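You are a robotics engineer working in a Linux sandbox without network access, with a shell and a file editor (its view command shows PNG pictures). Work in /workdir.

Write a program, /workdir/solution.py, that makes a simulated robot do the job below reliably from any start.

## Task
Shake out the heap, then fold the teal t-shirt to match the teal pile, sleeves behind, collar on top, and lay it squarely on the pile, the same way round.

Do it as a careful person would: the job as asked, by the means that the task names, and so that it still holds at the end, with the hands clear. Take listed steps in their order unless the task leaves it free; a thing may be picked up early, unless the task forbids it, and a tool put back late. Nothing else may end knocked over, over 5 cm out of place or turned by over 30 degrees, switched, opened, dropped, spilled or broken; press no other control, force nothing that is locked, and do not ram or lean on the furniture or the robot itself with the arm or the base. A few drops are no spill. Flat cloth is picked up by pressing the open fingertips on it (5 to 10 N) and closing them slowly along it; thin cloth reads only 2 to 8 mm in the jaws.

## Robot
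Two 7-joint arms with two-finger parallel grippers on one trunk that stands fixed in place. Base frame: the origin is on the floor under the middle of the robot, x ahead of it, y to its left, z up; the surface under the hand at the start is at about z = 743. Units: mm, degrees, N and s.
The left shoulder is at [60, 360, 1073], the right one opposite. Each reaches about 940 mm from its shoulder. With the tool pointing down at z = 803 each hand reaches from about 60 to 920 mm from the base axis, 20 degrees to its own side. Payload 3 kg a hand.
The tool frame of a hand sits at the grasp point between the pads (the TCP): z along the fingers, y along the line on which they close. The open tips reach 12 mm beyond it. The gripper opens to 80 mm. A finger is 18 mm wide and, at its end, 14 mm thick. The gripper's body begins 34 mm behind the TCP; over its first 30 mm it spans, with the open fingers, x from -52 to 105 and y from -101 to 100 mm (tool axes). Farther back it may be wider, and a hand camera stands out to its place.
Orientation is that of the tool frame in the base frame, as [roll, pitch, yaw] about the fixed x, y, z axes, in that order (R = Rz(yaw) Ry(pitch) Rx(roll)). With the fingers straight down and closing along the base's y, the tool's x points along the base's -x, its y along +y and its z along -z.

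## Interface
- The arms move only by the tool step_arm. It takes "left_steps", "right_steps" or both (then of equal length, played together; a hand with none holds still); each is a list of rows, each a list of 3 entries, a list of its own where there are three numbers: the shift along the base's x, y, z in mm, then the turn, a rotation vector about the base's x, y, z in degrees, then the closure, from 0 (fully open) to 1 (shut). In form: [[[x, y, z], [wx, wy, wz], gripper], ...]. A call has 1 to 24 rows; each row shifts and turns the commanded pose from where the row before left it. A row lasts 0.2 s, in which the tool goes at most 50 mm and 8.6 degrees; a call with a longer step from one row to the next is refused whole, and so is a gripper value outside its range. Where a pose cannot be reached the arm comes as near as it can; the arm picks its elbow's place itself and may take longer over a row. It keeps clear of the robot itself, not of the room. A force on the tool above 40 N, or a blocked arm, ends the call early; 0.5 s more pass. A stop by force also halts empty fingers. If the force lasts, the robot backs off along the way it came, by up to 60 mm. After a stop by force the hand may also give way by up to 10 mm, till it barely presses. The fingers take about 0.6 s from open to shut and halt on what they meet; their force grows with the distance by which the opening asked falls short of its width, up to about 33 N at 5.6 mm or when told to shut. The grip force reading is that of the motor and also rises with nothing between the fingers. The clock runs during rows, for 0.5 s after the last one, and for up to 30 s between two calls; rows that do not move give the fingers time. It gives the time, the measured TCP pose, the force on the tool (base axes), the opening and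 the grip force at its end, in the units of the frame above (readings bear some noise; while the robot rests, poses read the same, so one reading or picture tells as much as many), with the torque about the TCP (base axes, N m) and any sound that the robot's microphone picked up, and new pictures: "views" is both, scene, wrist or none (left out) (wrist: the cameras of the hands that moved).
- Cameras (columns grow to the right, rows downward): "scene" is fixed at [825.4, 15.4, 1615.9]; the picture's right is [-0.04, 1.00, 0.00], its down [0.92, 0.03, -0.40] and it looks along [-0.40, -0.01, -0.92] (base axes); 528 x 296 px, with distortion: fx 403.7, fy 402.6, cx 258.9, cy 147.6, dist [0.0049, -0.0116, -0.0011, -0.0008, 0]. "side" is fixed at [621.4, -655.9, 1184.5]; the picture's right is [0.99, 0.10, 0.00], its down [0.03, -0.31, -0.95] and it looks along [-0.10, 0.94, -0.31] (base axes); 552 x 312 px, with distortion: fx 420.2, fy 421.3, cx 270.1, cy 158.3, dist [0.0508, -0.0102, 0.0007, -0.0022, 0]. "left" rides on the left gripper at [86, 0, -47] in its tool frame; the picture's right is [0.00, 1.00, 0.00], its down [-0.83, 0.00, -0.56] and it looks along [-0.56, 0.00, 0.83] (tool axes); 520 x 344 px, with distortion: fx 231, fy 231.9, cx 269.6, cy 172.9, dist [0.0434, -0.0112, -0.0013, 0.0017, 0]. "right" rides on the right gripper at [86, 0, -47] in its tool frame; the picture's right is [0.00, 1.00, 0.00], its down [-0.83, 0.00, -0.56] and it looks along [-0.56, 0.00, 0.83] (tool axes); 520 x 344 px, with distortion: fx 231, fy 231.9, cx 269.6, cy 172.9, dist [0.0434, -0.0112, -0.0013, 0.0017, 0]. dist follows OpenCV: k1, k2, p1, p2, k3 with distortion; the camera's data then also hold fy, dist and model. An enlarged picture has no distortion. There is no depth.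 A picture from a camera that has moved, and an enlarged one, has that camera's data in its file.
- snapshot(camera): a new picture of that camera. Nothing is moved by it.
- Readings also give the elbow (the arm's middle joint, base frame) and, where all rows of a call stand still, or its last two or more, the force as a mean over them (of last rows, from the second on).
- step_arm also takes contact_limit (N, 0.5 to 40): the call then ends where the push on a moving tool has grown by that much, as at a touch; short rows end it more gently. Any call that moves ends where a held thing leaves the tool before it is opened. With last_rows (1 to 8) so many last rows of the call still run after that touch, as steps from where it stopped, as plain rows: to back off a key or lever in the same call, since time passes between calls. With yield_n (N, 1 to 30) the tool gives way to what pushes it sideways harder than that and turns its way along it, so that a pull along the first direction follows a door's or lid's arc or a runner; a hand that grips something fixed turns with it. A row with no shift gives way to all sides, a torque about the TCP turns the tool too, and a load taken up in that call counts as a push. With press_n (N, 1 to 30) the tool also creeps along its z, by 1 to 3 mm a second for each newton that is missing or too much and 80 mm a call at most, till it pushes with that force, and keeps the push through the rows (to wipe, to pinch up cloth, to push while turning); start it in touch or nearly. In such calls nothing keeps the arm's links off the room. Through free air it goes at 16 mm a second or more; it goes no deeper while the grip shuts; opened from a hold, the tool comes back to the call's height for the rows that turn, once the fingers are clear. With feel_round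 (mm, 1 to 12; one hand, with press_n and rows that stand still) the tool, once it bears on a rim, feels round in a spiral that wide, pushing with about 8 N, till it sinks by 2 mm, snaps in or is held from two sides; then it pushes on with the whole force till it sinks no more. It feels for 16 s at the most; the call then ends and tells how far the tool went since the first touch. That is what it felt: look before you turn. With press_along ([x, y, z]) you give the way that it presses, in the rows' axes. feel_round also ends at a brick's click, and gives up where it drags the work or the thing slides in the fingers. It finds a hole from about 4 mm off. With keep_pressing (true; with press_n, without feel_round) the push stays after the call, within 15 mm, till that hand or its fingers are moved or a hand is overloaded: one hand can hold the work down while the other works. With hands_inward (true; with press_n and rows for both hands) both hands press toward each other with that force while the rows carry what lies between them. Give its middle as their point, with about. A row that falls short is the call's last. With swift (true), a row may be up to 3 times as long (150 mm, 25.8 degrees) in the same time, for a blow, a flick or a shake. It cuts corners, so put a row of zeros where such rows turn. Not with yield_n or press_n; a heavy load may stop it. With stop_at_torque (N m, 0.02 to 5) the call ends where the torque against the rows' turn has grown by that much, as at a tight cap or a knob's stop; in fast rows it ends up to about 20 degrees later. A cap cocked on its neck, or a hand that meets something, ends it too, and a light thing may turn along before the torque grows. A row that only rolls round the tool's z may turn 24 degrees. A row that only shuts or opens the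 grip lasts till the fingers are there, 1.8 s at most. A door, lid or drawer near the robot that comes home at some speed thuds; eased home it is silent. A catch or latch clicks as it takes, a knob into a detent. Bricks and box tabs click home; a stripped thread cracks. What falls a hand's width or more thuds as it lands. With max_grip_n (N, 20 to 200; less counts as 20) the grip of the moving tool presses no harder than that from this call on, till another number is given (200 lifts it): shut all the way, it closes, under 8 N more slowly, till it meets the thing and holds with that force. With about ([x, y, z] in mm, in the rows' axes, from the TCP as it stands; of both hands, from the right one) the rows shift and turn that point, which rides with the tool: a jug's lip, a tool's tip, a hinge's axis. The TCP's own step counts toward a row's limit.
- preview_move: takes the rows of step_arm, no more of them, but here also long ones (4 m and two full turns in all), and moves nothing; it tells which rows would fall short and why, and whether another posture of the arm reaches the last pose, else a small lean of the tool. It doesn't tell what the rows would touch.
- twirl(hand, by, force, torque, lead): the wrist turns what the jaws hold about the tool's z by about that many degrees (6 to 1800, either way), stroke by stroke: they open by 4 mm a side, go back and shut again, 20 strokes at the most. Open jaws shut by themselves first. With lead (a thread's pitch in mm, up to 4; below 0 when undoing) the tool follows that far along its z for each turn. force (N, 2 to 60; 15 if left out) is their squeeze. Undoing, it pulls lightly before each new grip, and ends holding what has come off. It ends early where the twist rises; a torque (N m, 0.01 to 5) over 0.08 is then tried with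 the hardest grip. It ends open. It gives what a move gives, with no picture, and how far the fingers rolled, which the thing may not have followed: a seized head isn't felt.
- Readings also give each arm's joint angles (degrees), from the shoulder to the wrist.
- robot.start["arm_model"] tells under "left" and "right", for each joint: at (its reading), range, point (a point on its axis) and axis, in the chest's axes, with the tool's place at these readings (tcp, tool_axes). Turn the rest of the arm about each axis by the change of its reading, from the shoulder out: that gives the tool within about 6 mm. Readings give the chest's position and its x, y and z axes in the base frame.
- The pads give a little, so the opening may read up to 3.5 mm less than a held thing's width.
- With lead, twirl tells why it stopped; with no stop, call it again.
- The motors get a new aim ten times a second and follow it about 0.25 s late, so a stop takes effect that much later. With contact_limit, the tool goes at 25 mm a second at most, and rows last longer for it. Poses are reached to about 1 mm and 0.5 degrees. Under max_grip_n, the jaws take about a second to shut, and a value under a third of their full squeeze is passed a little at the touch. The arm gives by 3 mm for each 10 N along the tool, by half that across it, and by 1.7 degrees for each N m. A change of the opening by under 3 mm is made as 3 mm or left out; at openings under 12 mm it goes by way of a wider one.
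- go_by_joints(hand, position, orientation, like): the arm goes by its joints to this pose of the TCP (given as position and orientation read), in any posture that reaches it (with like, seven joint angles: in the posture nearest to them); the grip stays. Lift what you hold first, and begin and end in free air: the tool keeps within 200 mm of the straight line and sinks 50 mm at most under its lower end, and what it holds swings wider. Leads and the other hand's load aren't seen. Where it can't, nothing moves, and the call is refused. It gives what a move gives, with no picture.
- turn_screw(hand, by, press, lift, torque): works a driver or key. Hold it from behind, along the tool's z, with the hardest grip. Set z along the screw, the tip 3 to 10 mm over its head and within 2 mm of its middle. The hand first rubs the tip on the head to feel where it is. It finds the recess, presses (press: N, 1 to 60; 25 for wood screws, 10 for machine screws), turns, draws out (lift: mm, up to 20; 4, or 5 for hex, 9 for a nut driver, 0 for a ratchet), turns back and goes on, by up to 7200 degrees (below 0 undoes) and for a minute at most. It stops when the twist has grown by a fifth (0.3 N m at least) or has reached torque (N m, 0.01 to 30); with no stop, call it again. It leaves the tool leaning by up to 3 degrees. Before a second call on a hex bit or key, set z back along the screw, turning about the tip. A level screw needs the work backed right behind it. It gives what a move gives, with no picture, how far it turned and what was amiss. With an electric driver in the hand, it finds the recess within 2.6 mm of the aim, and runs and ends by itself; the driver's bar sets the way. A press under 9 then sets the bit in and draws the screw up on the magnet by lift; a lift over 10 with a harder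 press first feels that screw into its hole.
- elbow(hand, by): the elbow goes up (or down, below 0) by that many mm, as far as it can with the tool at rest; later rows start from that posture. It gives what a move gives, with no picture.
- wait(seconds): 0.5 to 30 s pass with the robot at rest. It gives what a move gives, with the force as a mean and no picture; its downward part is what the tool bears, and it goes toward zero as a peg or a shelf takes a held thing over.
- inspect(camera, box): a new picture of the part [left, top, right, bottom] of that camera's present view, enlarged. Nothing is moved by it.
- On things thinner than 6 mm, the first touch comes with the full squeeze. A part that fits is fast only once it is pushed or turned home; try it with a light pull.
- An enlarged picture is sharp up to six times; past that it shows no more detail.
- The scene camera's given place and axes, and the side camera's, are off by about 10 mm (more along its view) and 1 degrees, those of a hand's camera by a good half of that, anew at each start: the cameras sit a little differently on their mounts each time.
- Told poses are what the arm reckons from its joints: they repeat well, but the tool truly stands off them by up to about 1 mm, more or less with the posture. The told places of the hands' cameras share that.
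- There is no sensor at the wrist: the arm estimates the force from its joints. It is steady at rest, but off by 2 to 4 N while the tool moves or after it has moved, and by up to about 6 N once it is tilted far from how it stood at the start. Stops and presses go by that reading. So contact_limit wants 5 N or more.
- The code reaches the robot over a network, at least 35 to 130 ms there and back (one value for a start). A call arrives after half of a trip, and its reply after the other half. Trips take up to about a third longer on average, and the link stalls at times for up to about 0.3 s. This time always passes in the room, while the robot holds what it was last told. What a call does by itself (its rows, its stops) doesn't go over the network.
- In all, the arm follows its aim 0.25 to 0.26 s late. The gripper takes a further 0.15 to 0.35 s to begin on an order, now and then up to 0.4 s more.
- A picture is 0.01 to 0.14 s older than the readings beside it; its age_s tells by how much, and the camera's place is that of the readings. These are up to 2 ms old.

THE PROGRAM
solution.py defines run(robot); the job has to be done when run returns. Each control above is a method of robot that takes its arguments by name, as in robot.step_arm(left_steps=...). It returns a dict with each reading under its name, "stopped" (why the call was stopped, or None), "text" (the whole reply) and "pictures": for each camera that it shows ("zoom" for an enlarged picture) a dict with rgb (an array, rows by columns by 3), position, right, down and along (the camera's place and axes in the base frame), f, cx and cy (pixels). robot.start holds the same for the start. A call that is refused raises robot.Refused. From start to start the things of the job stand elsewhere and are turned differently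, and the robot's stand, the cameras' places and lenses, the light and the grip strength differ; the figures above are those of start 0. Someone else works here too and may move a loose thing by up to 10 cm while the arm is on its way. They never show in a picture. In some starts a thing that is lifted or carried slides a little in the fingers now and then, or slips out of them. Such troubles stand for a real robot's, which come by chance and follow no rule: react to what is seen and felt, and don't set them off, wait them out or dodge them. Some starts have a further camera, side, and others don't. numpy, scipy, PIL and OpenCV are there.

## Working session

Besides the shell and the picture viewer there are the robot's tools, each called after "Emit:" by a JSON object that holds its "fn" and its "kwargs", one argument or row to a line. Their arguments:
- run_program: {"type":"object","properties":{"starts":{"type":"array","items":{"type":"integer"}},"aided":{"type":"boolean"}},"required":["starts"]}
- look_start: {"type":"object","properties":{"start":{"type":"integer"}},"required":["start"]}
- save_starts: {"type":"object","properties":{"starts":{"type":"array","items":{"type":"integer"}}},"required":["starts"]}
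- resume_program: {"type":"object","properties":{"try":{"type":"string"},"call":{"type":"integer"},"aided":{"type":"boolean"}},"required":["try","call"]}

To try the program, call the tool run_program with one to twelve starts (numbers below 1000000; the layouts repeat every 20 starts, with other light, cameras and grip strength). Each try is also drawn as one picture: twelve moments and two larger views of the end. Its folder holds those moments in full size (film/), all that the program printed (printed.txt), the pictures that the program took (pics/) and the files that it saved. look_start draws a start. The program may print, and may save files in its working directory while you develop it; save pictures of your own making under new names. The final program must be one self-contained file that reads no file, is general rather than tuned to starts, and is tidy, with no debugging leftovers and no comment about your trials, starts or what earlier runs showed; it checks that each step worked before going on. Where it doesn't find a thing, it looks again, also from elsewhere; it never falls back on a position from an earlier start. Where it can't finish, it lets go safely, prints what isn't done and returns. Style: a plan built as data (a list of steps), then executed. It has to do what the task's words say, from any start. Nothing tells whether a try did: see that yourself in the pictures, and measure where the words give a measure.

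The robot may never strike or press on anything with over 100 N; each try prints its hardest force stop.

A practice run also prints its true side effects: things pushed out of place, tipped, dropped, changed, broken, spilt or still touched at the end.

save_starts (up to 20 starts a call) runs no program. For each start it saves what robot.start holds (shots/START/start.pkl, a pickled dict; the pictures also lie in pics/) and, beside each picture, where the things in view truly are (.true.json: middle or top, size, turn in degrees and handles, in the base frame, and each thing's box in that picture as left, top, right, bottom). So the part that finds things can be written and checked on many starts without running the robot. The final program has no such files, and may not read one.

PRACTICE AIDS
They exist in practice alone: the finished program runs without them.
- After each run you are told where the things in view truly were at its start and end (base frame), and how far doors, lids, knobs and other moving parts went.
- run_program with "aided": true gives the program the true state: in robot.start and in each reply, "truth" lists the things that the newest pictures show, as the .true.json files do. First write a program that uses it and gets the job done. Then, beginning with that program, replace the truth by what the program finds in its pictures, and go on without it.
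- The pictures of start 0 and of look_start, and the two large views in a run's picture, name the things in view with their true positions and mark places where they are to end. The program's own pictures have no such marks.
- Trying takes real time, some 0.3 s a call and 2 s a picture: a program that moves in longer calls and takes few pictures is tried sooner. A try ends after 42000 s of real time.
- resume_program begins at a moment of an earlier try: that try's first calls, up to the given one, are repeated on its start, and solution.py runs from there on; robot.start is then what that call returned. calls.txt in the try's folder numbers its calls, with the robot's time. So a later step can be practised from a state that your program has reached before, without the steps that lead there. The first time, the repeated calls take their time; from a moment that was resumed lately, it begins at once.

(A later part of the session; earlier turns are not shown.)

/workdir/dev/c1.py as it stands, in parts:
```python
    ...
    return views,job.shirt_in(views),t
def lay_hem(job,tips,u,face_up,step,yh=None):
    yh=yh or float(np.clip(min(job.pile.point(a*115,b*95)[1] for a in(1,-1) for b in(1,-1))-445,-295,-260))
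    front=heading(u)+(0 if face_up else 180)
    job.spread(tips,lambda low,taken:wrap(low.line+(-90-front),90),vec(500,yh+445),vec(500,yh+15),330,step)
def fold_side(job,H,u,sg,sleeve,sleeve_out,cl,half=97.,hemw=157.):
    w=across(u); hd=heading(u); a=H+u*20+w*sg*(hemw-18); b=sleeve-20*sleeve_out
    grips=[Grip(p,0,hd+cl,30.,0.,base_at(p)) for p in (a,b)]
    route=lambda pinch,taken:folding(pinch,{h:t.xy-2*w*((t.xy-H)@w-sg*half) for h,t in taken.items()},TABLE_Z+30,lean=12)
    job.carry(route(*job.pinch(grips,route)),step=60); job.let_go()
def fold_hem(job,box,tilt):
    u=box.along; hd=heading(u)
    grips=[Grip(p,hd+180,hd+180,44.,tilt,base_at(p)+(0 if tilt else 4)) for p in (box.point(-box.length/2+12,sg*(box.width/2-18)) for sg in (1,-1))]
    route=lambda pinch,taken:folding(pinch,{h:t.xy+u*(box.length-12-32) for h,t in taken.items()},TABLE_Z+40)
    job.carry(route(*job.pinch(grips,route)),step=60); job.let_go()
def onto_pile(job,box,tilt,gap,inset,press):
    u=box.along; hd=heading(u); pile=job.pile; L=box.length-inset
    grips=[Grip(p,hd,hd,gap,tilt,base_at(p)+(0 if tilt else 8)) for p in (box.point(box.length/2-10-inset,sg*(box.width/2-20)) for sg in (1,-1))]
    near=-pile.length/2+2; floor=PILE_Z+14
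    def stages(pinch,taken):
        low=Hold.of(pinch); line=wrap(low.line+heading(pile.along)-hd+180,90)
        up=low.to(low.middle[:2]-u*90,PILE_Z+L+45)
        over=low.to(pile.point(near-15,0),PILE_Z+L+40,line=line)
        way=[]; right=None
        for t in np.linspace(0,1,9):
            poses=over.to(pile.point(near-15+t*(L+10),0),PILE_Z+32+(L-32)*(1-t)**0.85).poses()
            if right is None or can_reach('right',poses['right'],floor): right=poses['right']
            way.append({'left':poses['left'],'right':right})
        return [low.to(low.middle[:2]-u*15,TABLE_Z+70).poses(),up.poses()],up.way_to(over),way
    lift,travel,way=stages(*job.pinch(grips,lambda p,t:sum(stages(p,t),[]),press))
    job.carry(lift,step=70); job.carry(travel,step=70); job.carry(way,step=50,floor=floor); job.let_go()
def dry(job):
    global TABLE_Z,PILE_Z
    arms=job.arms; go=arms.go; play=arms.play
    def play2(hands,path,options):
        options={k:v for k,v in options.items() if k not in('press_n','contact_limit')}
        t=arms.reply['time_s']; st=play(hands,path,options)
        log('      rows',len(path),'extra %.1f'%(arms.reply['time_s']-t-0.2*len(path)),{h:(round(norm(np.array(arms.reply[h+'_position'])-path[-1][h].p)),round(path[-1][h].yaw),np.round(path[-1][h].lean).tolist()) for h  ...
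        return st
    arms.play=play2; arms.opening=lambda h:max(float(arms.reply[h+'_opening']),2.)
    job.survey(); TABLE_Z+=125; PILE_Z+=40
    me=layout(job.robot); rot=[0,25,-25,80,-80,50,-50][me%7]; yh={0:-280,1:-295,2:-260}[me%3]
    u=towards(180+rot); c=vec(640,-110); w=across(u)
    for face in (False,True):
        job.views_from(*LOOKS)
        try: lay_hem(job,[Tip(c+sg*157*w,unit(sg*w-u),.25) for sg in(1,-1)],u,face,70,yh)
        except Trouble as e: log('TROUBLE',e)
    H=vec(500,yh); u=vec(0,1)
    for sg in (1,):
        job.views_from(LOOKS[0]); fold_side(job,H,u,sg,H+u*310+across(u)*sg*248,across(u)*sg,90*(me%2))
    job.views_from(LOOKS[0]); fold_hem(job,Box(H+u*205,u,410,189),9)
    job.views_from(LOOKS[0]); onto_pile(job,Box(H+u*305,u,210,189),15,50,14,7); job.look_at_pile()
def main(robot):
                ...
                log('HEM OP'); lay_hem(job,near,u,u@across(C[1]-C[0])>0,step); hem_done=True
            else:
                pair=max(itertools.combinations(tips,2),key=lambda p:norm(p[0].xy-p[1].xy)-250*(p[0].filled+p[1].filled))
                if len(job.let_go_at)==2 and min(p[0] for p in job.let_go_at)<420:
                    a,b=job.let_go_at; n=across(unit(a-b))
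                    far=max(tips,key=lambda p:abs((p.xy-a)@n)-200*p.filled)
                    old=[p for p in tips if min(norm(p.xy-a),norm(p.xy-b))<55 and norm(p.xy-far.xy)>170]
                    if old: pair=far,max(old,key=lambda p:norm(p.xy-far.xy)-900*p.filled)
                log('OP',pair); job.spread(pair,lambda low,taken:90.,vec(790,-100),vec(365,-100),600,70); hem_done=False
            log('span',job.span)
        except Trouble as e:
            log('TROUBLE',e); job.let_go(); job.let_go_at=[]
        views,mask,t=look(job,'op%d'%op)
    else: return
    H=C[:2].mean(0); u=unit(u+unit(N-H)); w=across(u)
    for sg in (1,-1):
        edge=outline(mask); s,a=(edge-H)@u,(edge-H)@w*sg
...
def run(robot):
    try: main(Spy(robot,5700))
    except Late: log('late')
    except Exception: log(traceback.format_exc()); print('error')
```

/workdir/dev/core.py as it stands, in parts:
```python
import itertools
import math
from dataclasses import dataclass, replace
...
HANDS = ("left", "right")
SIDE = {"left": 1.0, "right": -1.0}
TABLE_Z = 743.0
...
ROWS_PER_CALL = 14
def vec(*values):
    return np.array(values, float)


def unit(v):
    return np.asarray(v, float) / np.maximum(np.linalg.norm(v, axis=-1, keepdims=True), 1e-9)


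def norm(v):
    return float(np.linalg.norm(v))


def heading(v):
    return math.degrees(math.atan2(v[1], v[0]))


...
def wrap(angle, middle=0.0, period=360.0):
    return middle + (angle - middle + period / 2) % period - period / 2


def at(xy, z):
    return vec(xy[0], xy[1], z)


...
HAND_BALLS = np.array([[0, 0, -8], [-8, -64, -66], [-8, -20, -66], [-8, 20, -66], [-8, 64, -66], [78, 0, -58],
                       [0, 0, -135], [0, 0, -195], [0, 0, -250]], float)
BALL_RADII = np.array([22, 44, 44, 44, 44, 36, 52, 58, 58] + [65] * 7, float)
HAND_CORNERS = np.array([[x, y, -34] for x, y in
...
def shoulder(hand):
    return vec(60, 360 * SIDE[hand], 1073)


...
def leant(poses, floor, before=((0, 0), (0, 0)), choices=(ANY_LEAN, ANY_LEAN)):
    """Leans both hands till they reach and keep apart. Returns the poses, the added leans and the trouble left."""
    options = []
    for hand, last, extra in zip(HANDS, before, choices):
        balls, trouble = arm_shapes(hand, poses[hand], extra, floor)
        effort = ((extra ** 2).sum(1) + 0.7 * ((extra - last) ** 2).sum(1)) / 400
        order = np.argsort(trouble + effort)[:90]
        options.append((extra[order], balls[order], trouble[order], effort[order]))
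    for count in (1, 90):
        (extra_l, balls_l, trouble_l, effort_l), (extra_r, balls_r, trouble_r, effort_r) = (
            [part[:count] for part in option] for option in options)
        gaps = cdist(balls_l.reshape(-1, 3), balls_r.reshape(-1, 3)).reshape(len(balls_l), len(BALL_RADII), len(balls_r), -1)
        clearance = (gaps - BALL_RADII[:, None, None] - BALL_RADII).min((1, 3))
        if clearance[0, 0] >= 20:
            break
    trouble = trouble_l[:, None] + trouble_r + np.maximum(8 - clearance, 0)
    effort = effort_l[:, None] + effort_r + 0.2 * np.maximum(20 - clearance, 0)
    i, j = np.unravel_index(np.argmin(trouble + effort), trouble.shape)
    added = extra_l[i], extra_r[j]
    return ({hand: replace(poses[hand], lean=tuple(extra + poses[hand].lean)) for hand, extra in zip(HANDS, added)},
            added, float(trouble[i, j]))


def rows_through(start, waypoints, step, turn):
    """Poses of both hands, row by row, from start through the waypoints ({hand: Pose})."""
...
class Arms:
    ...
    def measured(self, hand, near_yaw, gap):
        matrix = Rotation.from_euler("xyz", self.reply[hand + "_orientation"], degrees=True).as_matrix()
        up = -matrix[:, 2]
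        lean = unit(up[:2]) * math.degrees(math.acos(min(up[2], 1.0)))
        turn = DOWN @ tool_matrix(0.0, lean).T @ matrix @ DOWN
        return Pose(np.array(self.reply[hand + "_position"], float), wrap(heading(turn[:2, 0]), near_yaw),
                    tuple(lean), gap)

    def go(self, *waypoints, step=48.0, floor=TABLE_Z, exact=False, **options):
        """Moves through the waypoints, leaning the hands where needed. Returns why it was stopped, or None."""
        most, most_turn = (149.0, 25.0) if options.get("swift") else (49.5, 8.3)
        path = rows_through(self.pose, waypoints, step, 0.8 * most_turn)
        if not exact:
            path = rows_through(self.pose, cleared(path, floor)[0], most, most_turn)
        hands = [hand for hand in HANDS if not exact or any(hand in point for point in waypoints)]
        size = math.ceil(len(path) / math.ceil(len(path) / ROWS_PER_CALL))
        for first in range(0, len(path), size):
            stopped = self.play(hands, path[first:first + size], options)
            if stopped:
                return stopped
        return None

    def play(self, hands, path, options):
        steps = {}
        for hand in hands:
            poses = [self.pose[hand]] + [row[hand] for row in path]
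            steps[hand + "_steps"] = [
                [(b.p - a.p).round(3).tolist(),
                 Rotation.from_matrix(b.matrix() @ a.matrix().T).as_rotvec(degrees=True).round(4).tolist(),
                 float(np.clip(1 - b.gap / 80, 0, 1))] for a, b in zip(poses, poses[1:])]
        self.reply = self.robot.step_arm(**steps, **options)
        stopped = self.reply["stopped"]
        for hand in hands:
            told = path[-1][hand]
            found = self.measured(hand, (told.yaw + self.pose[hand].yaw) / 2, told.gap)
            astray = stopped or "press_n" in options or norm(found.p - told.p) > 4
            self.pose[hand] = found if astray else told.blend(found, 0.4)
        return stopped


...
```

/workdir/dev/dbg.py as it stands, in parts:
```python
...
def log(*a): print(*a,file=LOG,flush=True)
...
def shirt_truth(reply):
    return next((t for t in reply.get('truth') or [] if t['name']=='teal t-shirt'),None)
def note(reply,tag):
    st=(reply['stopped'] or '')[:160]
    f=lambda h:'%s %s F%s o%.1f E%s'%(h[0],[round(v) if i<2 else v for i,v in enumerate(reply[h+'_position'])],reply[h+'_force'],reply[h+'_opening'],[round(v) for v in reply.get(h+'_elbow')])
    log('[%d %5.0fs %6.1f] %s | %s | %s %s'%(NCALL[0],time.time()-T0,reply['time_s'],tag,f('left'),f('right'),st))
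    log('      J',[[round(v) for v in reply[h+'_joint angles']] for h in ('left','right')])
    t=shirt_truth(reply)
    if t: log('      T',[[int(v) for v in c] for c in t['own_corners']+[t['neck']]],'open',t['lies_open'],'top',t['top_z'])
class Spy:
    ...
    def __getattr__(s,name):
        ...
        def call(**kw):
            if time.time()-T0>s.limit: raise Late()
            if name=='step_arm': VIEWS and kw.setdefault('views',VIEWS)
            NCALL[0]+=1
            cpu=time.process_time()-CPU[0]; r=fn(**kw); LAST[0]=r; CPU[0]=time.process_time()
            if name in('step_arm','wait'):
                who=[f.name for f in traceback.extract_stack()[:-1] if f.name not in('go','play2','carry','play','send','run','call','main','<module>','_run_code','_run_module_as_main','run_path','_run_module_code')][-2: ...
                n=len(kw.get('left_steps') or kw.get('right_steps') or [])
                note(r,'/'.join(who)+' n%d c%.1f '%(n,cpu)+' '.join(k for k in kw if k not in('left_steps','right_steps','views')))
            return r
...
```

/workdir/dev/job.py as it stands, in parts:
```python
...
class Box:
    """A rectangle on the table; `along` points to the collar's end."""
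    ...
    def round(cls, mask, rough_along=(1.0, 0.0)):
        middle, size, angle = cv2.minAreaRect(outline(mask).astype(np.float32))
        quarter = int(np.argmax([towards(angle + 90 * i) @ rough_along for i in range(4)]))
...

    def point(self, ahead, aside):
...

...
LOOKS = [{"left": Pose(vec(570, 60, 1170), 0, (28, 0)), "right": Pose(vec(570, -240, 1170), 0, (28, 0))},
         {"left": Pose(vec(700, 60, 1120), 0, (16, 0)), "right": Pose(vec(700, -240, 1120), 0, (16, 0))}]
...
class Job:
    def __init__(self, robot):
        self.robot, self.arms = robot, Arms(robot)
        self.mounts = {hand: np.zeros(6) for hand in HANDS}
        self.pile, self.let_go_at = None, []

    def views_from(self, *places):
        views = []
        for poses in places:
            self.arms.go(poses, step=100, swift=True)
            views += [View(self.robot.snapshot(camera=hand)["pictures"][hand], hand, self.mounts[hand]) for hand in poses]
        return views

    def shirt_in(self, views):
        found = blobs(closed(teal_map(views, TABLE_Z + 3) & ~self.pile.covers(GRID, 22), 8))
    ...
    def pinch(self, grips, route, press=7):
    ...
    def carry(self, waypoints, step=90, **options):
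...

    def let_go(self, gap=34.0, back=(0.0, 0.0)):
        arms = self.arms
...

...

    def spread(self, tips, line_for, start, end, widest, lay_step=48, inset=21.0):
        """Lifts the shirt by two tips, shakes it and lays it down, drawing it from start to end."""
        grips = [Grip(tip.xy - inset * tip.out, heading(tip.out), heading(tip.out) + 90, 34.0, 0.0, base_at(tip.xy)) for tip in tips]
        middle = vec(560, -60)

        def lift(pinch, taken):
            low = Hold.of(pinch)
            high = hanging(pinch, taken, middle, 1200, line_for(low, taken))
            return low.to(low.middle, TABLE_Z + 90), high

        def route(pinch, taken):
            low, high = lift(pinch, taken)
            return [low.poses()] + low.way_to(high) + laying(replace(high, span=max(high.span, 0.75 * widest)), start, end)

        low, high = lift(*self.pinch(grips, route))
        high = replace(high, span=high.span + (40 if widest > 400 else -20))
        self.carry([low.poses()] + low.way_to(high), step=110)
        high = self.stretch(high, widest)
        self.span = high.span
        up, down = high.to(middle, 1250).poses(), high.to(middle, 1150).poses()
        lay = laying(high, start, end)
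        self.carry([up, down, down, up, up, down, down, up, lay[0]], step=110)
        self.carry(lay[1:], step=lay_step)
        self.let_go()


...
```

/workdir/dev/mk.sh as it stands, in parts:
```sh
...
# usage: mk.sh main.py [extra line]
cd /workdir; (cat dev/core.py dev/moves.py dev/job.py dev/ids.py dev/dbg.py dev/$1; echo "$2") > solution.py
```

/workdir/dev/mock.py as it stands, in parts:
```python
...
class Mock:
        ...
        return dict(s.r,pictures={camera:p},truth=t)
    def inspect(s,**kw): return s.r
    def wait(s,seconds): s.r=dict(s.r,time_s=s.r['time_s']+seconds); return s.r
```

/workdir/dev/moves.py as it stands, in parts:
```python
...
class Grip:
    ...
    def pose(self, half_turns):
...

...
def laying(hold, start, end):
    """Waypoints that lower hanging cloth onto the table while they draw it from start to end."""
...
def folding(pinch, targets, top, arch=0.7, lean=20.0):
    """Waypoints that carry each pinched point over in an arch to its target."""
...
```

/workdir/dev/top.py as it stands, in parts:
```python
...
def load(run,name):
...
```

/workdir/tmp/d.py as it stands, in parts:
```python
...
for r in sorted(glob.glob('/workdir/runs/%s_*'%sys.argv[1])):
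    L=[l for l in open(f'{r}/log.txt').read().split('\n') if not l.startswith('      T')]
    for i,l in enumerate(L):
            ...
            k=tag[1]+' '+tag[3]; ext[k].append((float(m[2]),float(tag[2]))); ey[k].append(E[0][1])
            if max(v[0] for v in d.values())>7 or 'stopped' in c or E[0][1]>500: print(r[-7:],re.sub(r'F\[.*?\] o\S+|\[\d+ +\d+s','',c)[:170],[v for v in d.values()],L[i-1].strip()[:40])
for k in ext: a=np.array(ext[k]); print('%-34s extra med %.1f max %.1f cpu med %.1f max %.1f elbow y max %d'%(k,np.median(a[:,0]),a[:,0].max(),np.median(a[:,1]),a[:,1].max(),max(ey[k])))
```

```bash
cd /workdir; python3 tmp/d.py 012 | cut -c1-330; grep -h -E "TROUBLE|Trouble" runs/012_*/log.txt | cut -c1-200
```

```text
_start0    51.4] lay_hem/spread n12 c0.2 swift | l [356, 109, 1201.6]  E[25, 326, 1396] | r [669, 128, 1196.1]  E[322, -271, 1247]  [(61, 0, [40.0, 0.0]), (39, 0, [-8.0, -24.0])] J [[5, -19, 26, 115, 14, 104, 29], [2, 5
_start0   103.0] dry/onto_pile n7 c0.1 swift | l [531, 226, 1056.2]  E[134, 468, 1372] | r [468, 104, 1061.6]  E[311, -348, 1282] stopped in row 6 (left hand): the arm was blocke [(139, -66, [16.0, 0.0]), (129, 114, [0.0, 0.0])] J [[-91, 25, 112, 130, -27, 63, -80], [-
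_start1    50.0] lay_hem/spread n12 c0.2 swift | l [350, 118, 1194.9]  E[20, 323, 1395] | r [659, 151, 1184.4]  E[303, -267, 1270]  [(35, 0, [32.0, -8.0]), (1, 0, [-8.0, -24.0])] J [[4, -19, 29, 116, 10, 106, 30], [6, 4
_start1   100.5] dry/onto_pile n5 c0.2 swift | l [574, 92, 896.4]  E[311, 432, 1269] | r [425, 95, 893.8]  E[61, -134, 1309] stopped in row 1 (left hand): the arm was blocked (fo [(189, -180, [0.0, 8.0]), (192, 0, [-8.0, -8.0])] J [[-32, 45, 61, 110, -20, 60, -144], [-
start12   101.1] dry/onto_pile n5 c0.2 swift | l [574, 108, 897.8]  E[302, 430, 1281] | r [425, 109, 893.0]  E[14, -100, 1266] stopped in row 1 (left hand): the arm was blocked ( [(188, -180, [8.0, 8.0]), (192, 0, [0.0, -8.0])] J [[-32, 42, 59, 111, -16, 59, -147], [-
start13    48.5] lay_hem/spread n12 c0.2 swift | l [349, 121, 1193.2]  E[15, 310, 1393] | r [660, 149, 1183.9]  E[313, -274, 1261]  [(31, 0, [32.0, -8.0]), (2, 180, [-8.0, -24.0])] J [[-4, -21, 34, 116, 12, 107, 27], [3, 
start13   108.4] dry/onto_pile n9 c0.2 swift | l [523, 453, 1051.0]  E[95, 452, 1384] | r [472, 311, 1057.5]  E[149, -117, 1272] stopped in row 1 (left hand): the arm was blocked [(286, -111, [0.0, 0.0]), (289, 249, [-8.0, -24.0])] J [[60, -17, -68, 126, -13, 71, -110], [
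start18    53.8] lay_hem/spread n12 c0.1 swift | l [358, 102, 1203.3]  E[23, 324, 1395] | r [668, 127, 1195.4]  E[324, -275, 1246]  [(68, 0, [40.0, 0.0]), (40, 180, [-8.0, -24.0])] J [[4, -19, 28, 114, 13, 103, 30], [1, 5
start18   105.1] dry/onto_pile n5 c0.2 swift | l [575, 109, 896.6]  E[300, 420, 1287] | r [426, 109, 893.2]  E[13, -100, 1265] stopped in row 1 (left hand): the arm was blocked ( [(189, -180, [0.0, 8.0]), (192, 0, [-8.0, -8.0])] J [[-30, 40, 56, 111, -13, 58, -150], [-
_start2    53.0] lay_hem/spread n11 c0.3 swift | l [364, 90, 1210.0]  E[27, 323, 1396] | r [678, 104, 1205.3]  E[316, -297, 1266]  [(101, 0, [40.0, 0.0]), (86, 0, [-16.0, -24.0])] J [[2, -19, 28, 114, 18, 102, 28], [-4, 
_start2   101.0] dry/onto_pile n5 c0.2 swift | l [573, 129, 897.6]  E[301, 427, 1283] | r [425, 130, 893.9]  E[285, -246, 1280] stopped in row 1 (left hand): the arm was blocked  [(188, -180, [0.0, 8.0]), (192, 0, [-8.0, -8.0])] J [[-31, 40, 56, 109, -12, 64, -152], [1
_start3    79.5] fold_hem/pinch n5 c0.8 swift | l [490, -126, 1050.3]  E[168, 228, 1351] | r [573, -257, 1050.6]  E[232, -243, 1325] stopped in row 5 (right hand): the arm was bl [(182, 0, [-28.0, -1.0]), (92, 0, [32.0, -17.0])] J [[52, 17, -3, 100, -3, 60, 51], [-125,
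_start3    82.5] fold_hem/pinch n6 c0.0  | l [488, -132, 1043.4]  E[169, 224, 1349] | r [574, -259, 1023.5]  E[231, -303, 1345]  [(217, 0, [-20.0, -9.0]), (131, 0, [24.0, -9.0])] J [[53, 18, -3, 100, -4, 59, 53], [-148,
_start3    90.6] dry/fold_hem n11 c0.4 swift | l [423, 99, 907.4]  E[1, 189, 1345] | r [577, 88, 922.4]  E[249, -129, 1207]  [(1, 1, [-21.0, 19.0]), (18, 0, [8.0, 20.0])] J [[136, 30, -89, 152, 100, 24, -38], [-
_start3   109.2] dry/onto_pile n5 c0.2 swift | l [574, 108, 895.8]  E[303, 430, 1280] | r [425, 108, 893.4]  E[97, -148, 1319] stopped in row 1 (left hand): the arm was blocked ( [(189, -180, [8.0, 8.0]), (192, 0, [0.0, -8.0])] J [[-32, 42, 58, 112, -16, 59, -147], [-
_start4   106.5] dry/onto_pile n5 c0.2 swift | l [574, 92, 897.0]  E[311, 432, 1269] | r [425, 94, 893.8]  E[31, -117, 1289] stopped in row 1 (left hand): the arm was blocked (fo [(188, -180, [8.0, 8.0]), (191, 0, [0.0, -8.0])] J [[-32, 45, 60, 110, -19, 60, -145], [-
_start5    79.8] dry/fold_hem n12 c0.3 swift | l [423, 8, 1014.1]  E[81, 340, 1398] | r [576, -23, 1021.0]  E[228, -220, 1316]  [(153, 0, [-16.0, 20.0]), (180, 0, [16.0, 12.0])] J [[45, -9, 0, 145, -4, 27, 47], [-134, 
_start5    95.0] dry/onto_pile n5 c0.2 swift | l [574, 130, 896.9]  E[298, 418, 1289] | r [425, 129, 893.6]  E[92, -135, 1307] stopped in row 1 (left hand): the arm was blocked ( [(189, -180, [0.0, 8.0]), (192, 0, [-8.0, -8.0])] J [[-29, 38, 53, 110, -8, 63, -154], [-8
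_start6    59.9] lay_hem/spread n12 c0.2 swift | l [356, 110, 1201.7]  E[28, 329, 1396] | r [668, 129, 1195.8]  E[324, -273, 1244]  [(59, 0, [40.0, 0.0]), (39, 180, [-8.0, -24.0])] J [[6, -18, 25, 115, 13, 105, 30], [2, 5
_start6   116.8] dry/onto_pile n5 c0.2 swift | l [574, 108, 897.8]  E[299, 419, 1287] | r [425, 110, 894.3]  E[16, -102, 1269] stopped in row 1 (left hand): the arm was blocked ( [(188, -180, [8.0, 8.0]), (192, 0, [0.0, -8.0])] J [[-30, 40, 56, 111, -13, 59, -150], [-
_start8    98.8] dry/onto_pile n5 c0.2 swift | l [574, 129, 897.1]  E[302, 427, 1282] | r [426, 130, 894.4]  E[275, -240, 1288] stopped in row 1 (left hand): the arm was blocked  [(189, -180, [0.0, 8.0]), (191, 0, [-8.0, -8.0])] J [[-31, 41, 55, 109, -12, 64, -151], [1
_start9    49.0] lay_hem/spread n12 c0.2 swift | l [354, 116, 1199.4]  E[26, 326, 1396] | r [669, 128, 1196.7]  E[315, -269, 1257]  [(52, 0, [40.0, 0.0]), (40, 0, [-8.0, -24.0])] J [[4, -19, 26, 115, 15, 106, 28], [4, 4
_start9    83.7] dry/fold_hem n12 c0.4 swift | l [424, -48, 1023.0]  E[96, 307, 1393] | r [576, -52, 1023.6]  E[221, -235, 1329]  [(186, 0, [-16.0, 20.0]), (189, 0, [16.0, 12.0])] J [[27, -4, 22, 136, -10, 31, 57], [-135
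_start9    85.1] fold_hem/let_go n4 c0.0  | l [424, -49, 1038.4]  E[89, 310, 1394] | r [577, -53, 1053.8]  E[213, -232, 1331]  [(110, 0, [-16.0, 9.0]), (95, 0, [17.0, 8.0])] J [[27, -5, 22, 135, -9, 34, 56], [-131,
survey/views_from swift            extra med 0.9 max 1.7 cpu med 0.0 max 0.8 elbow y max 352
dry/views_from swift               extra med 1.4 max 3.7 cpu med 0.0 max 2.5 elbow y max 313
spread/pinch swift                 extra med 1.8 max 3.0 cpu med 0.6 max 1.5 elbow y max 312
spread/pinch                       extra med 0.6 max 1.4 cpu med 0.0 max 0.0 elbow y max 306
spread/pinch max_grip_n            extra med 2.0 max 3.8 cpu med 0.0 max 0.0 elbow y max 306
lay_hem/spread swift               extra med 1.4 max 2.9 cpu med 0.1 max 0.3 elbow y max 372
spread/stretch                     extra med 0.6 max 1.5 cpu med 0.0 max 0.0 elbow y max 323
spread/let_go                      extra med 1.7 max 2.1 cpu med 0.0 max 0.0 elbow y max 220
fold_side/pinch swift              extra med 2.0 max 3.4 cpu med 0.6 max 0.8 elbow y max 352
fold_side/pinch                    extra med 1.2 max 1.9 cpu med 0.0 max 0.0 elbow y max 314
fold_side/pinch max_grip_n         extra med 2.1 max 4.1 cpu med 0.0 max 0.0 elbow y max 314
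dry/fold_side swift                extra med 1.3 max 1.4 cpu med 0.0 max 0.0 elbow y max 318
fold_side/let_go                   extra med 1.8 max 2.0 cpu med 0.0 max 0.0 elbow y max 321
fold_hem/pinch swift               extra med 2.2 max 3.4 cpu med 0.8 max 0.9 elbow y max 228
fold_hem/pinch                     extra med 0.8 max 1.8 cpu med 0.0 max 0.0 elbow y max 224
fold_hem/pinch max_grip_n          extra med 2.4 max 3.1 cpu med 0.0 max 0.0 elbow y max 224
dry/fold_hem swift                 extra med 1.2 max 2.9 cpu med 0.3 max 0.4 elbow y max 340
fold_hem/let_go                    extra med 1.4 max 2.0 cpu med 0.0 max 0.0 elbow y max 382
onto_pile/pinch swift              extra med 3.0 max 5.5 cpu med 1.6 max 3.6 elbow y max 377
onto_pile/pinch                    extra med 1.3 max 1.4 cpu med 0.0 max 0.0 elbow y max 381
onto_pile/pinch max_grip_n         extra med 2.5 max 3.9 cpu med 0.0 max 0.0 elbow y max 382
dry/onto_pile swift                extra med 1.5 max 2.9 cpu med 0.2 max 0.2 elbow y max 468
    raise Trouble("the cloth is not held: %s" % stopped)
<run_path>.Trouble: the cloth is not held: stopped in row 6 (left hand): the arm was blocked (forearm on something outside); the commanded pose is now the measured one
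    raise Trouble("the cloth is not held: %s" % stopped)
<run_path>.Trouble: the cloth is not held: stopped in row 1 (left hand): the arm was blocked (forearm on something outside); the commanded pose is now the measured one
    raise Trouble("the cloth is not held: %s" % stopped)
<run_path>.Trouble: the cloth is not held: stopped in row 1 (left hand): the arm was blocked (forearm on something outside); the commanded pose is now the measured one
    raise Trouble("the cloth is not held: %s" % stopped)
<run_path>.Trouble: the cloth is not held: stopped in row 1 (left hand): the arm was blocked; the commanded pose is now the measured one
    raise Trouble("the cloth is not held: %s" % stopped)
<run_path>.Trouble: the cloth is not held: stopped in row 1 (left hand): the arm was blocked (forearm on something outside); the commanded pose is now the measured one
    raise Trouble("the cloth is not held: %s" % stopped)
<run_path>.Trouble: the cloth is not held: stopped in row 1 (left hand): the arm was blocked (forearm on something outside); the commanded pose is now the measured one
    raise Trouble("the cloth is not held: %s" % stopped)
<run_path>.Trouble: the cloth is not held: stopped in row 1 (left hand): the arm was blocked (forearm on something outside); the commanded pose is now the measured one
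    raise Trouble("the cloth is not held: %s" % stopped)
<run_path>.Trouble: the cloth is not held: stopped in row 1 (left hand): the arm was blocked (forearm on something outside); the commanded pose is now the measured one
TROUBLE the cloth is not held: stopped in row 3 (right hand): the arm was blocked; the commanded pose is now the measured one
    raise Trouble("the cloth is not held: %s" % stopped)
<run_path>.Trouble: the cloth is not held: stopped in row 1 (left hand): the arm was blocked (forearm on something outside); the commanded pose is now the measured one
    raise Trouble("the cloth is not held: %s" % stopped)
<run_path>.Trouble: the cloth is not held: stopped in row 1 (left hand): the arm was blocked (forearm on something outside); the commanded pose is now the measured one
    raise Trouble("the cloth is not held: %s" % stopped)
<run_path>.Trouble: the cloth is not held: stopped in row 1 (left hand): the arm was blocked (forearm on something outside); the commanded pose is now the measured one
    raise Trouble("the cloth is not held: %s" % stopped)
<run_path>.Trouble: the cloth is not held: stopped in row 5 (left hand): the arm was blocked (forearm on something outside); the commanded pose is now the measured one
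```

```bash
cd /workdir; cat > tmp/sw.py <<'E'
import sys,re,glob,pickle
exec(open('/workdir/dev/core.py').read())
AM=pickle.load(open('/workdir/shots/0/start.pkl','rb'))['arm_model']
def fk(h,q):
    m=AM[h]; R=np.eye(3); t=np.zeros(3); pts=[]
    for a,p,q0,qi in zip(m['axis'],m['point'],m['at'],q):
        a=np.array(a);p=np.array(p); pts.append(R@p+t)
        Ri=Rotation.from_rotvec(a*(qi-q0),degrees=True).as_matrix(); t=t+R@(p-Ri@p); R=R@Ri
    o=vec(0,0,1073)
    return np.array(pts)+o,R@np.array(m['tcp'])+t+o,R@np.array(m['tool_axes']).T
def swivel(h,pts):
    root=shoulder(h); line=unit(pts[4]-root); e=pts[3]-root; e=unit(e-line*(e@line)); up=unit(vec(0,0,1)-line*line[2])
    return SIDE[h]*math.degrees(math.atan2(np.cross(e,up)@line,e@up))
def balls(h,pts,p,M,planar):
    root=shoulder(h); w=pts[4]; e=pts[3]
    if planar:
        line=unit(w-root); d=e-root; al=d@line; e=root+al*line+norm(d-al*line)*unit(vec(0,0,1)-line*line[2])
    return np.vstack([p+HAND_BALLS@M.T,[w+(e-w)*t for t in np.linspace(0,1,6)],[(e+root)/2]])
if __name__=='__main__':
  rows=[]
  for r in sorted(glob.glob('/workdir/runs/%s_*'%sys.argv[1])):
    L=[l for l in open(f'{r}/log.txt').read().split('\n')]
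    prev=None
    for i,l in enumerate(L):
        if l.startswith('      J'):
            J=eval(l[8:]); F=[fk(h,q) for h,q in zip(HANDS,J)]; sw=[swivel(h,f[0]) for h,f in zip(HANDS,F)]
            c=[]
            for pl in (1,0):
                B=[balls(h,*f,pl) for h,f in zip(HANDS,F)]; g=cdist(*B)-BALL_RADII[:,None]-BALL_RADII
                c+=[g[9:].min(),g[:,9:].min()]
            tag=re.search(r'\] (\S+) n(\d+)',L[i-1])
            if r.endswith(tuple('start'+s for s in sys.argv[2:])): print(r[-2:],'%-20s'%tag[1],'n%2s'%tag[2],np.round(sw).astype(int),'planar',np.round(c[:2]).astype(int),'true',np.round(c[2:]).astype(int),[np.round(f[1]).astype(int).tolist() for f in F],[q[:3] for q in J])
E
python3 tmp/sw.py 012 1 | cut -c1-190; sed -n 55,62p runs/012_start5/calls.txt | cut -c1-400
```

```text
t1 survey/views_from    n 2 [3 1] planar [332 307] true [332 307] [[592, 148, 1198], [589, -289, 1190]] [[12, 15, 9], [4, 9, 3]]
t1 survey/views_from    n 5 [1 1] planar [296 296] true [296 296] [[598, 300, 1060], [599, -291, 1057]] [[7, 4, 8], [8, 5, 8]]
t1 survey/views_from    n 4 [-2 -2] planar [304 302] true [304 302] [[519, 195, 1022], [522, -202, 1022]] [[10, -13, 10], [11, -13, 8]]
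t1 dry/views_from       n 3 [7 1] planar [213 193] true [213 193] [[570, 60, 1172], [568, -235, 1170]] [[15, 26, 15], [7, 12, 5]]
t1 dry/views_from       n 2 [7 2] planar [220 186] true [220 186] [[700, 58, 1129], [700, -240, 1121]] [[18, 38, 11], [7, 31, 4]]
t1 spread/pinch         n 9 [ 1 10] planar [223 163] true [227 163] [[565, 10, 964], [685, -252, 953]] [[31, 18, 4], [-12, 24, 24]]
t1 spread/pinch         n 3 [ 2 11] planar [223 165] true [225 165] [[564, 8, 888], [691, -246, 892]] [[31, 25, 4], [-10, 30, 22]]
t1 spread/pinch         n 3 [ 2 11] planar [223 165] true [225 165] [[564, 8, 888], [691, -246, 892]] [[31, 25, 4], [-10, 30, 22]]
t1 lay_hem/spread       n13 [  9 -22] planar [ 30 121] true [ 35 127] [[690, -61, 1198], [422, -57, 1202]] [[22, 32, 15], [-14, -24, 45]]
t1 spread/stretch       n 4 [ 10 -26] planar [ 46 156] true [ 49 159] [[722, -60, 1209], [396, -63, 1201]] [[24, 43, 14], [-11, -29, 42]]
t1 lay_hem/spread       n11 [ 3 -6] planar [26 99] true [ 29 104] [[658, 141, 1188], [344, 146, 1183]] [[8, 12, 11], [-19, -5, 76]]
t1 lay_hem/spread       n 8 [ 12 -15] planar [108 176] true [111 180] [[661, -273, 901], [351, -277, 895]] [[38, 63, 14], [-12, -26, 36]]
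t1 spread/let_go        n 4 [ 13 -25] planar [ 92 171] true [ 96 175] [[649, -279, 1023], [351, -276, 1022]] [[38, 54, 16], [-11, -48, 28]]
t1 dry/views_from       n 4 [ 9 10] planar [217 204] true [217 204] [[572, 62, 1168], [569, -238, 1170]] [[12, 26, 19], [-18, 15, 34]]
t1 dry/views_from       n 2 [10 18] planar [220 203] true [220 203] [[698, 59, 1120], [704, -246, 1120]] [[16, 39, 15], [-11, 34, 31]]
t1 spread/pinch         n 6 [13 11] planar [233 167] true [233 167] [[566, 13, 960], [682, -247, 959]] [[1, 22, 36], [-15, 24, 28]]
t1 spread/pinch         n 3 [15 14] planar [238 168] true [238 168] [[564, 14, 885], [684, -239, 881]] [[4, 29, 32], [-14, 32, 27]]
t1 spread/pinch         n 3 [15 14] planar [238 168] true [238 168] [[564, 14, 885], [687, -240, 891]] [[4, 29, 32], [-14, 31, 27]]
t1 lay_hem/spread       n 9 [-1 21] planar [111  32] true [130  43] [[430, -58, 1196], [689, -57, 1206]] [[9, -1, 39], [-8, 28, 42]]
t1 spread/stretch       n 4 [-5 25] planar [137  19] true [161  37] [[399, -60, 1200], [723, -58, 1198]] [[10, -6, 39], [-2, 37, 39]]
t1 lay_hem/spread       n12 [-12  37] planar [102  26] true [116  40] [[346, 115, 1190], [654, 154, 1188]] [[4, -19, 29], [6, 43, 55]]
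t1 lay_hem/spread       n 8 [17 26] planar [125  42] true [156  84] [[340, -281, 890], [656, -286, 897]] [[42, 38, 28], [-44, 34, 52]]
t1 spread/let_go        n 4 [15 22] planar [84 -5] true [123  42] [[351, -275, 1013], [648, -279, 1016]] [[38, 28, 33], [-54, 23, 65]]
t1 dry/views_from       n 5 [14 25] planar [217 203] true [217 203] [[565, 53, 1173], [572, -240, 1169]] [[6, 27, 29], [-41, 24, 65]]
t1 fold_side/pinch      n 5 [-15 -47] planar [196 135] true [172 130] [[274, 14, 962], [360, -275, 958]] [[15, -20, 45], [-36, -54, 58]]
t1 fold_side/pinch      n 3 [ -3 -40] planar [197 128] true [181 119] [[270, 13, 882], [359, -277, 882]] [[9, -4, 51], [-43, -42, 74]]
t1 fold_side/pinch      n 3 [ -4 -40] planar [197 127] true [180 119] [[273, 13, 887], [359, -277, 882]] [[9, -5, 51], [-43, -42, 74]]
t1 dry/fold_side        n 7 [ 14 -32] planar [212 196] true [212 196] [[537, 20, 895], [448, -277, 901]] [[4, 28, 32], [-73, -32, 87]]
t1 fold_side/let_go     n 4 [ 11 -40] planar [209 197] true [209 197] [[536, 17, 1018], [442, -277, 1021]] [[2, 18, 35], [-59, -40, 64]]
t1 dry/views_from       n 5 [11 31] planar [223 223] true [223 223] [[572, 63, 1169], [571, -245, 1172]] [[10, 27, 22], [-46, 28, 73]]
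t1 fold_hem/pinch       n 5 [10 40] planar [87 16] true [148  76] [[424, -287, 964], [574, -282, 957]] [[52, 37, 17], [-54, 44, 67]]
t1 fold_hem/pinch       n 3 [13 36] planar [68 12] true [102  37] [[426, -285, 889], [574, -285, 891]] [[53, 48, 17], [-51, 42, 62]]
t1 fold_hem/pinch       n 3 [13 36] planar [68 12] true [102  37] [[426, -285, 889], [574, -285, 891]] [[53, 48, 17], [-51, 42, 62]]
t1 dry/fold_hem         n12 [ 0 39] planar [105  59] true [127  70] [[424, 82, 907], [575, 78, 898]] [[32, -1, 9], [18, 62, 45]]
t1 fold_hem/let_go      n 4 [-4 40] planar [116  29] true [126  32] [[424, 82, 1034], [583, 78, 1031]] [[26, -20, 10], [24, 59, 46]]
t1 dry/views_from       n 4 [ 4 32] planar [223 223] true [223 223] [[572, 61, 1167], [572, -246, 1167]] [[19, 26, 9], [-46, 29, 73]]
t1 onto_pile/pinch      n10 [ 11 -26] planar [ 20 100] true [ 38 114] [[579, 92, 965], [431, 94, 964]] [[-5, 22, 29], [-62, -29, 116]]
t1 onto_pile/pinch      n 3 [ 13 -25] planar [16 98] true [ 30 115] [[577, 93, 899], [428, 88, 893]] [[-4, 28, 28], [-74, -33, 128]]
t1 onto_pile/pinch      n 3 [ 13 -25] planar [11 92] true [ 25 109] [[577, 93, 899], [430, 97, 899]] [[-4, 28, 28], [-74, -33, 128]]
t1 dry/onto_pile        n 5 [ 38 -25] planar [ 20 103] true [ 63 142] [[571, 90, 897], [430, 97, 899]] [[-32, 45, 61], [-74, -33, 128]]
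55 83.7 s snapshot
56 83.8 s snapshot
57 87.9 s step_arm
58 89.0 s step_arm
59 91.8 s step_arm
60 95.0 s step_arm
```

```bash
cd /workdir; python3 - <<'E'
p='dev/core.py'; s=open(p).read()
s=s.replace('''BALL_RADII = np.array([22, 44, 44, 44, 44, 36, 52, 58, 58] + [65] * 7, float)''',
'''HAND_RADII = [22, 44, 44, 44, 44, 36, 52, 58, 58]
LEFT_RADII, RIGHT_RADII = np.array(HAND_RADII + [72, 88] + [102] * 5), np.array(HAND_RADII + [68] + [78] * 6)''')
s=s.replace("reshape(len(balls_l), len(BALL_RADII), len(balls_r), -1)","reshape(len(balls_l), len(LEFT_RADII), len(balls_r), -1)")
s=s.replace("(gaps - BALL_RADII[:, None, None] - BALL_RADII)","(gaps - LEFT_RADII[:, None, None] - RIGHT_RADII)")
old=s[s.index("        size = math.ceil(len(path) / math.ceil"):s.index("    def play(")]
new='''        shortfalls = 0
        while path:
            rows = path[:math.ceil(len(path) / math.ceil(len(path) / ROWS_PER_CALL))]
            stopped = self.play(hands, rows, options)
            if stopped:
                return stopped
            away = [max(norm(self.pose[hand].p - row[hand].p) for hand in hands) for row in rows]
            done = len(rows) if away[-1] < 15 or "press_n" in options else int(np.argmin(away)) + 1
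            shortfalls += done < len(rows)
            if shortfalls > 3:
                return "the arms fall short"
            path = rows_through(self.pose, path[done:], most, most_turn)
        return None

    def untwist(self, postures):
        """Brings an arm whose shoulder has wound up back to the given posture; the hand stays where it is."""
        for hand, like in postures.items():
            angles = self.reply[hand + "_joint angles"]
            if abs(angles[2] - like[2]) > 18 or abs(angles[0] - like[0]) > 35:
                with contextlib.suppress(self.robot.Refused):
                    self.reply = self.robot.go_by_joints(hand=hand, position=self.reply[hand + "_position"],
                                                         orientation=self.reply[hand + "_orientation"], like=like)
                    self.pose[hand] = self.measured(hand, 0.0, self.pose[hand].gap)

'''
s=s.replace(old,new).replace("import itertools\n","import contextlib\nimport itertools\n")
open(p,'w').write(s)
p='dev/job.py'; s=open(p).read()
s=s.replace('''            self.arms.go(poses, step=100, swift=True)
''','''            self.arms.go(poses, step=100, swift=True)
            self.postures = self.postures or {hand: self.arms.reply[hand + "_joint angles"] for hand in HANDS}
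            if poses is LOOKS[0]:
                self.arms.untwist(self.postures)
''').replace("self.pile, self.let_go_at = None, []","self.pile, self.postures, self.let_go_at = None, None, []")
s=s.replace("def spread(self, tips, line_for, start, end, widest,","def spread(self, tips, line_for, way_for, widest,")
s=s.replace("laying(replace(high, span=max(high.span, 0.75 * widest)), start, end)","laying(replace(high, span=max(high.span, 0.75 * widest)), *way_for(high))")
s=s.replace("lay = laying(high, start, end)","lay = laying(high, *way_for(high))")
s=s.replace("middle = vec(560, -60)","middle = vec(570, -70)")
open(p,'w').write(s)
p='dev/dbg.py'; s=open(p).read()
s=s.replace("if name in('step_arm','wait'):","if name in('step_arm','wait','go_by_joints'):")
s=s.replace("    t=shirt_truth(reply)\n","    t=shirt_truth(reply); x=[l for l in reply['text'].split('\\n') if 'short' in l or 'sound' in l]\n    if x: log('      X',x)\n")
s=s.replace("' '.join(k for k in kw if k not in('left_steps','right_steps','views'))","' '.join(k for k in kw if k not in('left_steps','right_steps','views','position','orientation'))")
s=s.replace("Spy(robot,5700)","Spy(robot,9000)")
open(p,'w').write(s)
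p='dev/c1.py'; s=open(p).read()
old=s[s.index("def lay_hem"):s.index("def fold_side")]
s=s.replace(old,'''def lay_hem(job,tips,u,face_up,step):
    yh=float(np.clip(min(job.pile.point(a*115,b*95)[1] for a in(1,-1) for b in(1,-1))-440,-295,-270))
    front=heading(u)+(0 if face_up else 180)
    def way(hold):
        job.hem=vec(550,-335) if hold.line>90 else vec(500,yh)
        return job.hem+(0,445),job.hem+(0,15)
    job.spread(tips,lambda low,taken:wrap(low.line+(-90-front),90),way,330,step)
''')
old=s[s.index("    route=lambda pinch,taken:folding(pinch,{h:t.xy+u*(box.length"):s.index("def onto_pile")]
s=s.replace(old,'''    drag=u*max(box.point(-box.length/2,0)[1]+385,15)
    def route(pinch,taken):
        drawn={h:replace(p,p=p.p+at(-drag,16),gap=0.) for h,p in pinch.items()}
        return [drawn]+folding(drawn,{h:t.xy+u*(box.length-12-32)-drag for h,t in taken.items()},TABLE_Z+40)
    job.carry(route(*job.pinch(grips,route)),step=60); job.let_go()
''')
s=s.replace("u,face,70,yh)","u,face,70)").replace("; yh={0:-280,1:-295,2:-260}[me%3]","")
s=s.replace("for face in (False,True):","for face in (False,True)[::1 if me%2 else -1]:")
s=s.replace("H=vec(500,yh); u=vec(0,1)\n    for sg in (1,):","H=job.hem; u=vec(0,1)\n    for sg in (1,-1):")
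s=s.replace("Box(H+u*305,u,210,189)","Box(vec(H[0],-385+305),u,210,189)")
s=s.replace("lambda low,taken:90.,vec(790,-100),vec(365,-100),600,70)","lambda low,taken:90.,lambda hold:(vec(790,-100),vec(365,-100)),600,70)")
s=s.replace("Spy(robot,5700)","Spy(robot,9000)")
open(p,'w').write(s)
p='tmp/d.py'; s=open(p).read()
s=s.replace("if not l.startswith('      T')","if not l.startswith(('      T','      X'))").replace("E[0][1]>500","E[0][1]>385")
s=s.replace("for k in ext:","for k in ext if len(sys.argv)>2 else []:")
open(p,'w').write(s)
p='dev/mock.py'; s=open(p).read()
s=s.replace("    def inspect(","    def go_by_joints(s,**kw): return s.r\n    def inspect(")
open(p,'w').write(s)
E
sed -i 's/BALL_RADII/np.array(HAND_RADII+[65]*7)/g' tmp/sw.py
dev/mk.sh c1.py "DRY=True; VIEWS=None"; python3 tmp/m.py 4 5; grep -A2 -E "spread|hem|onto" tmp/log.txt | grep -v " J " | sed -E 's/F\[[^]]*\] o[0-9.]+ E\[[^]]*\]//g' | grep -v "^--" | paste - - | cut -c1-230 | tail -32
```

```text
4 85.95000000000003 6.678587436676025
[]
5 88.55000000000003 5.3877294063568115
[]
[16     1s    9.3] spread/pinch n10 c0.1 swift | l [522, -30, 960.0]  | r [739, -213, 960.01]  	      rows 10 extra 0.6 {'left': (0, -85, [0.0, 0.0]), 'right': (0, 185, [0.0, 0.0])}
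[17     1s   10.5] spread/pinch n3 c0.0  | l [522, -30, 887.0]  | r [739, -213, 887.01]  	      rows 3 extra 0.6 {'left': (0, -85, [0.0, -0.0]), 'right': (0, 185, [-0.0, 0.0])}
[18     1s   11.8] spread/pinch n3 c0.0 max_grip_n | l [522, -30, 887.0]  | r [739, -213, 887.01]  	      rows 3 extra 0.6 {'left': (0, -85, [0.0, -0.0]), 'right': (0, 185, [-0.0, -0.0])}
[19     1s   14.2] lay_hem/spread n9 c0.1 swift | l [647, 33, 1078.96]  | r [553, -225, 1078.96]  	      rows 9 extra 0.7 {'left': (0, -133, [0.0, 0.0]), 'right': (0, 92, [0.0, 0.0])}
[20     1s   16.5] lay_hem/spread n8 c0.0 swift | l [702, -70, 1199.94]  | r [438, -70, 1199.94]  	      rows 8 extra 0.6 {'left': (0, -180, [-8.0, 24.0]), 'right': (0, 0, [0.0, -16.0])}
[21     1s   17.9] spread/stretch n4 c0.0  | l [735, -70, 1199.98]  | r [405, -70, 1199.98]  	      rows 4 extra 0.6 {'left': (0, -180, [-8.0, 24.0]), 'right': (0, 0, [-0.0, -16.0])}
[22     1s   21.0] lay_hem/spread n12 c0.2 swift | l [659, 175, 1184.97]  | r [341, 175, 1184.97]  	      rows 12 extra 0.7 {'left': (0, -180, [0.0, 32.0]), 'right': (0, 0, [8.0, -32.0])}
[23     1s   23.2] lay_hem/spread n8 c0.0 swift | l [651, -255, 894.99]  | r [349, -255, 894.99]  	      rows 8 extra 0.6 {'left': (0, -180, [-16.0, 16.0]), 'right': (0, 0, [0.0, 0.0])}
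[24     1s   24.7] spread/let_go n4 c0.0  | l [651, -255, 1019.99]  | r [349, -255, 1019.99]  	      rows 4 extra 0.6 {'left': (0, -180, [-16.0, 16.0]), 'right': (0, 0, [-0.0, -0.0])}
[31     2s   30.0] spread/pinch n5 c0.6 swift | l [522, -30, 959.99]  | r [739, -213, 959.99]  	      rows 5 extra 0.6 {'left': (0, -85, [0.0, 0.0]), 'right': (0, 5, [0.0, 0.0])}
[32     2s   31.3] spread/pinch n3 c0.0  | l [522, -30, 886.99]  | r [739, -213, 886.99]  	      rows 3 extra 0.6 {'left': (0, -85, [0.0, -0.0]), 'right': (0, 5, [0.0, 0.0])}
[33     2s   32.5] spread/pinch n3 c0.0 max_grip_n | l [522, -30, 886.99]  | r [739, -213, 886.99]  	      rows 3 extra 0.6 {'left': (0, -85, [0.0, -0.0]), 'right': (0, 5, [0.0, -0.0])}
[34     2s   34.6] lay_hem/spread n7 c0.1 swift | l [438, -70, 1199.98]  | r [702, -70, 1199.98]  	      rows 7 extra 0.6 {'left': (0, 0, [0.0, 8.0]), 'right': (0, 0, [0.0, -24.0])}
[35     2s   36.0] spread/stretch n4 c0.0  | l [405, -70, 1199.98]  | r [735, -70, 1199.98]  	      rows 4 extra 0.7 {'left': (0, 0, [0.0, 8.0]), 'right': (0, 0, [-0.0, -24.0])}
[36     2s   38.9] lay_hem/spread n11 c0.2 swift | l [391, 110, 1184.98]  | r [709, 110, 1184.98]  	      rows 11 extra 0.7 {'left': (0, 0, [8.0, -16.0]), 'right': (0, 0, [-16.0, -24.0])}
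[37     2s   41.1] lay_hem/spread n8 c0.1 swift | l [399, -320, 895.0]  | r [701, -320, 895.0]  	      rows 8 extra 0.6 {'left': (0, 0, [-8.0, 16.0]), 'right': (0, 0, [8.0, -8.0])}
[38     2s   42.6] spread/let_go n4 c0.0  | l [399, -320, 1020.0]  | r [701, -320, 1020.0]  	      rows 4 extra 0.7 {'left': (0, 0, [-8.0, 16.0]), 'right': (0, 0, [8.0, -8.0])}
[58     3s   64.5] fold_hem/pinch n5 c0.6 swift | l [474, -325, 959.98]  | r [626, -325, 960.0]  	      rows 5 extra 0.7 {'left': (0, 0, [-40.0, -1.0]), 'right': (0, 0, [20.0, -17.0])}
[59     3s   66.0] fold_hem/pinch n4 c0.0  | l [474, -325, 889.46]  | r [626, -325, 892.48]  	      rows 4 extra 0.7 {'left': (0, 0, [-24.0, -9.0]), 'right': (0, 0, [20.0, -9.0])}
[60     3s   67.2] fold_hem/pinch n3 c0.0 max_grip_n | l [474, -325, 889.46]  | r [626, -325, 892.48]  	      rows 3 extra 0.6 {'left': (0, 0, [-24.0, -9.0]), 'right': (0, 0, [20.0, -9.0])}
[61     4s   70.5] dry/fold_hem n13 c0.2 swift | l [474, -7, 907.98]  | r [626, -7, 908.0]  	      rows 13 extra 0.6 {'left': (0, 0, [-16.0, 20.0]), 'right': (0, 0, [16.0, 20.0])}
[62     4s   71.9] fold_hem/let_go n4 c0.0  | l [474, -7, 1032.98]  | r [626, -7, 1033.0]  	      rows 4 extra 0.7 {'left': (0, 0, [-16.0, 20.0]), 'right': (0, 0, [16.0, 20.0])}
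[66     5s   75.8] onto_pile/pinch n10 c1.5 swift | l [624, 4, 959.99]  | r [476, 4, 960.01]  	      rows 10 extra 0.7 {'left': (0, -180, [24.0, 15.0]), 'right': (0, 0, [-32.0, 7.0])}
[67     5s   77.1] onto_pile/pinch n3 c0.0  | l [624, 4, 896.68]  | r [476, 4, 893.69]  	      rows 3 extra 0.6 {'left': (0, -180, [24.0, 15.0]), 'right': (0, 0, [-24.0, 15.0])}
[68     5s   78.3] onto_pile/pinch n3 c0.0 max_grip_n | l [624, 4, 896.68]  | r [476, 4, 893.69]  	      rows 3 extra 0.6 {'left': (0, -180, [24.0, 15.0]), 'right': (0, 0, [-24.0, 15.0])}
[69     5s   80.0] dry/onto_pile n5 c0.1 swift | l [624, -86, 1063.01]  | r [476, -86, 1063.02]  	      rows 5 extra 0.7 {'left': (0, -180, [0.0, 8.0]), 'right': (0, 0, [0.0, -16.0])}
[70     5s   82.6] dry/onto_pile n10 c0.2 swift | l [539, 367, 1058.01]  | r [529, 218, 1058.02]  	      rows 10 extra 0.7 {'left': (0, -94, [0.0, 0.0]), 'right': (0, 86, [0.0, 0.0])}
[71     5s   85.1] dry/onto_pile n9 c0.0 swift | l [744, 354, 854.01]  | r [709, 207, 882.01]  	      rows 9 extra 0.7 {'left': (0, -94, [0.0, 0.0]), 'right': (0, 86, [-24.0, -16.0])}
[72     5s   86.5] onto_pile/let_go n4 c0.0  | l [744, 354, 979.01]  | r [709, 207, 1007.01]  	      rows 4 extra 0.7 {'left': (0, -94, [0.0, -0.0]), 'right': (0, 86, [-24.0, -16.0])}
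```

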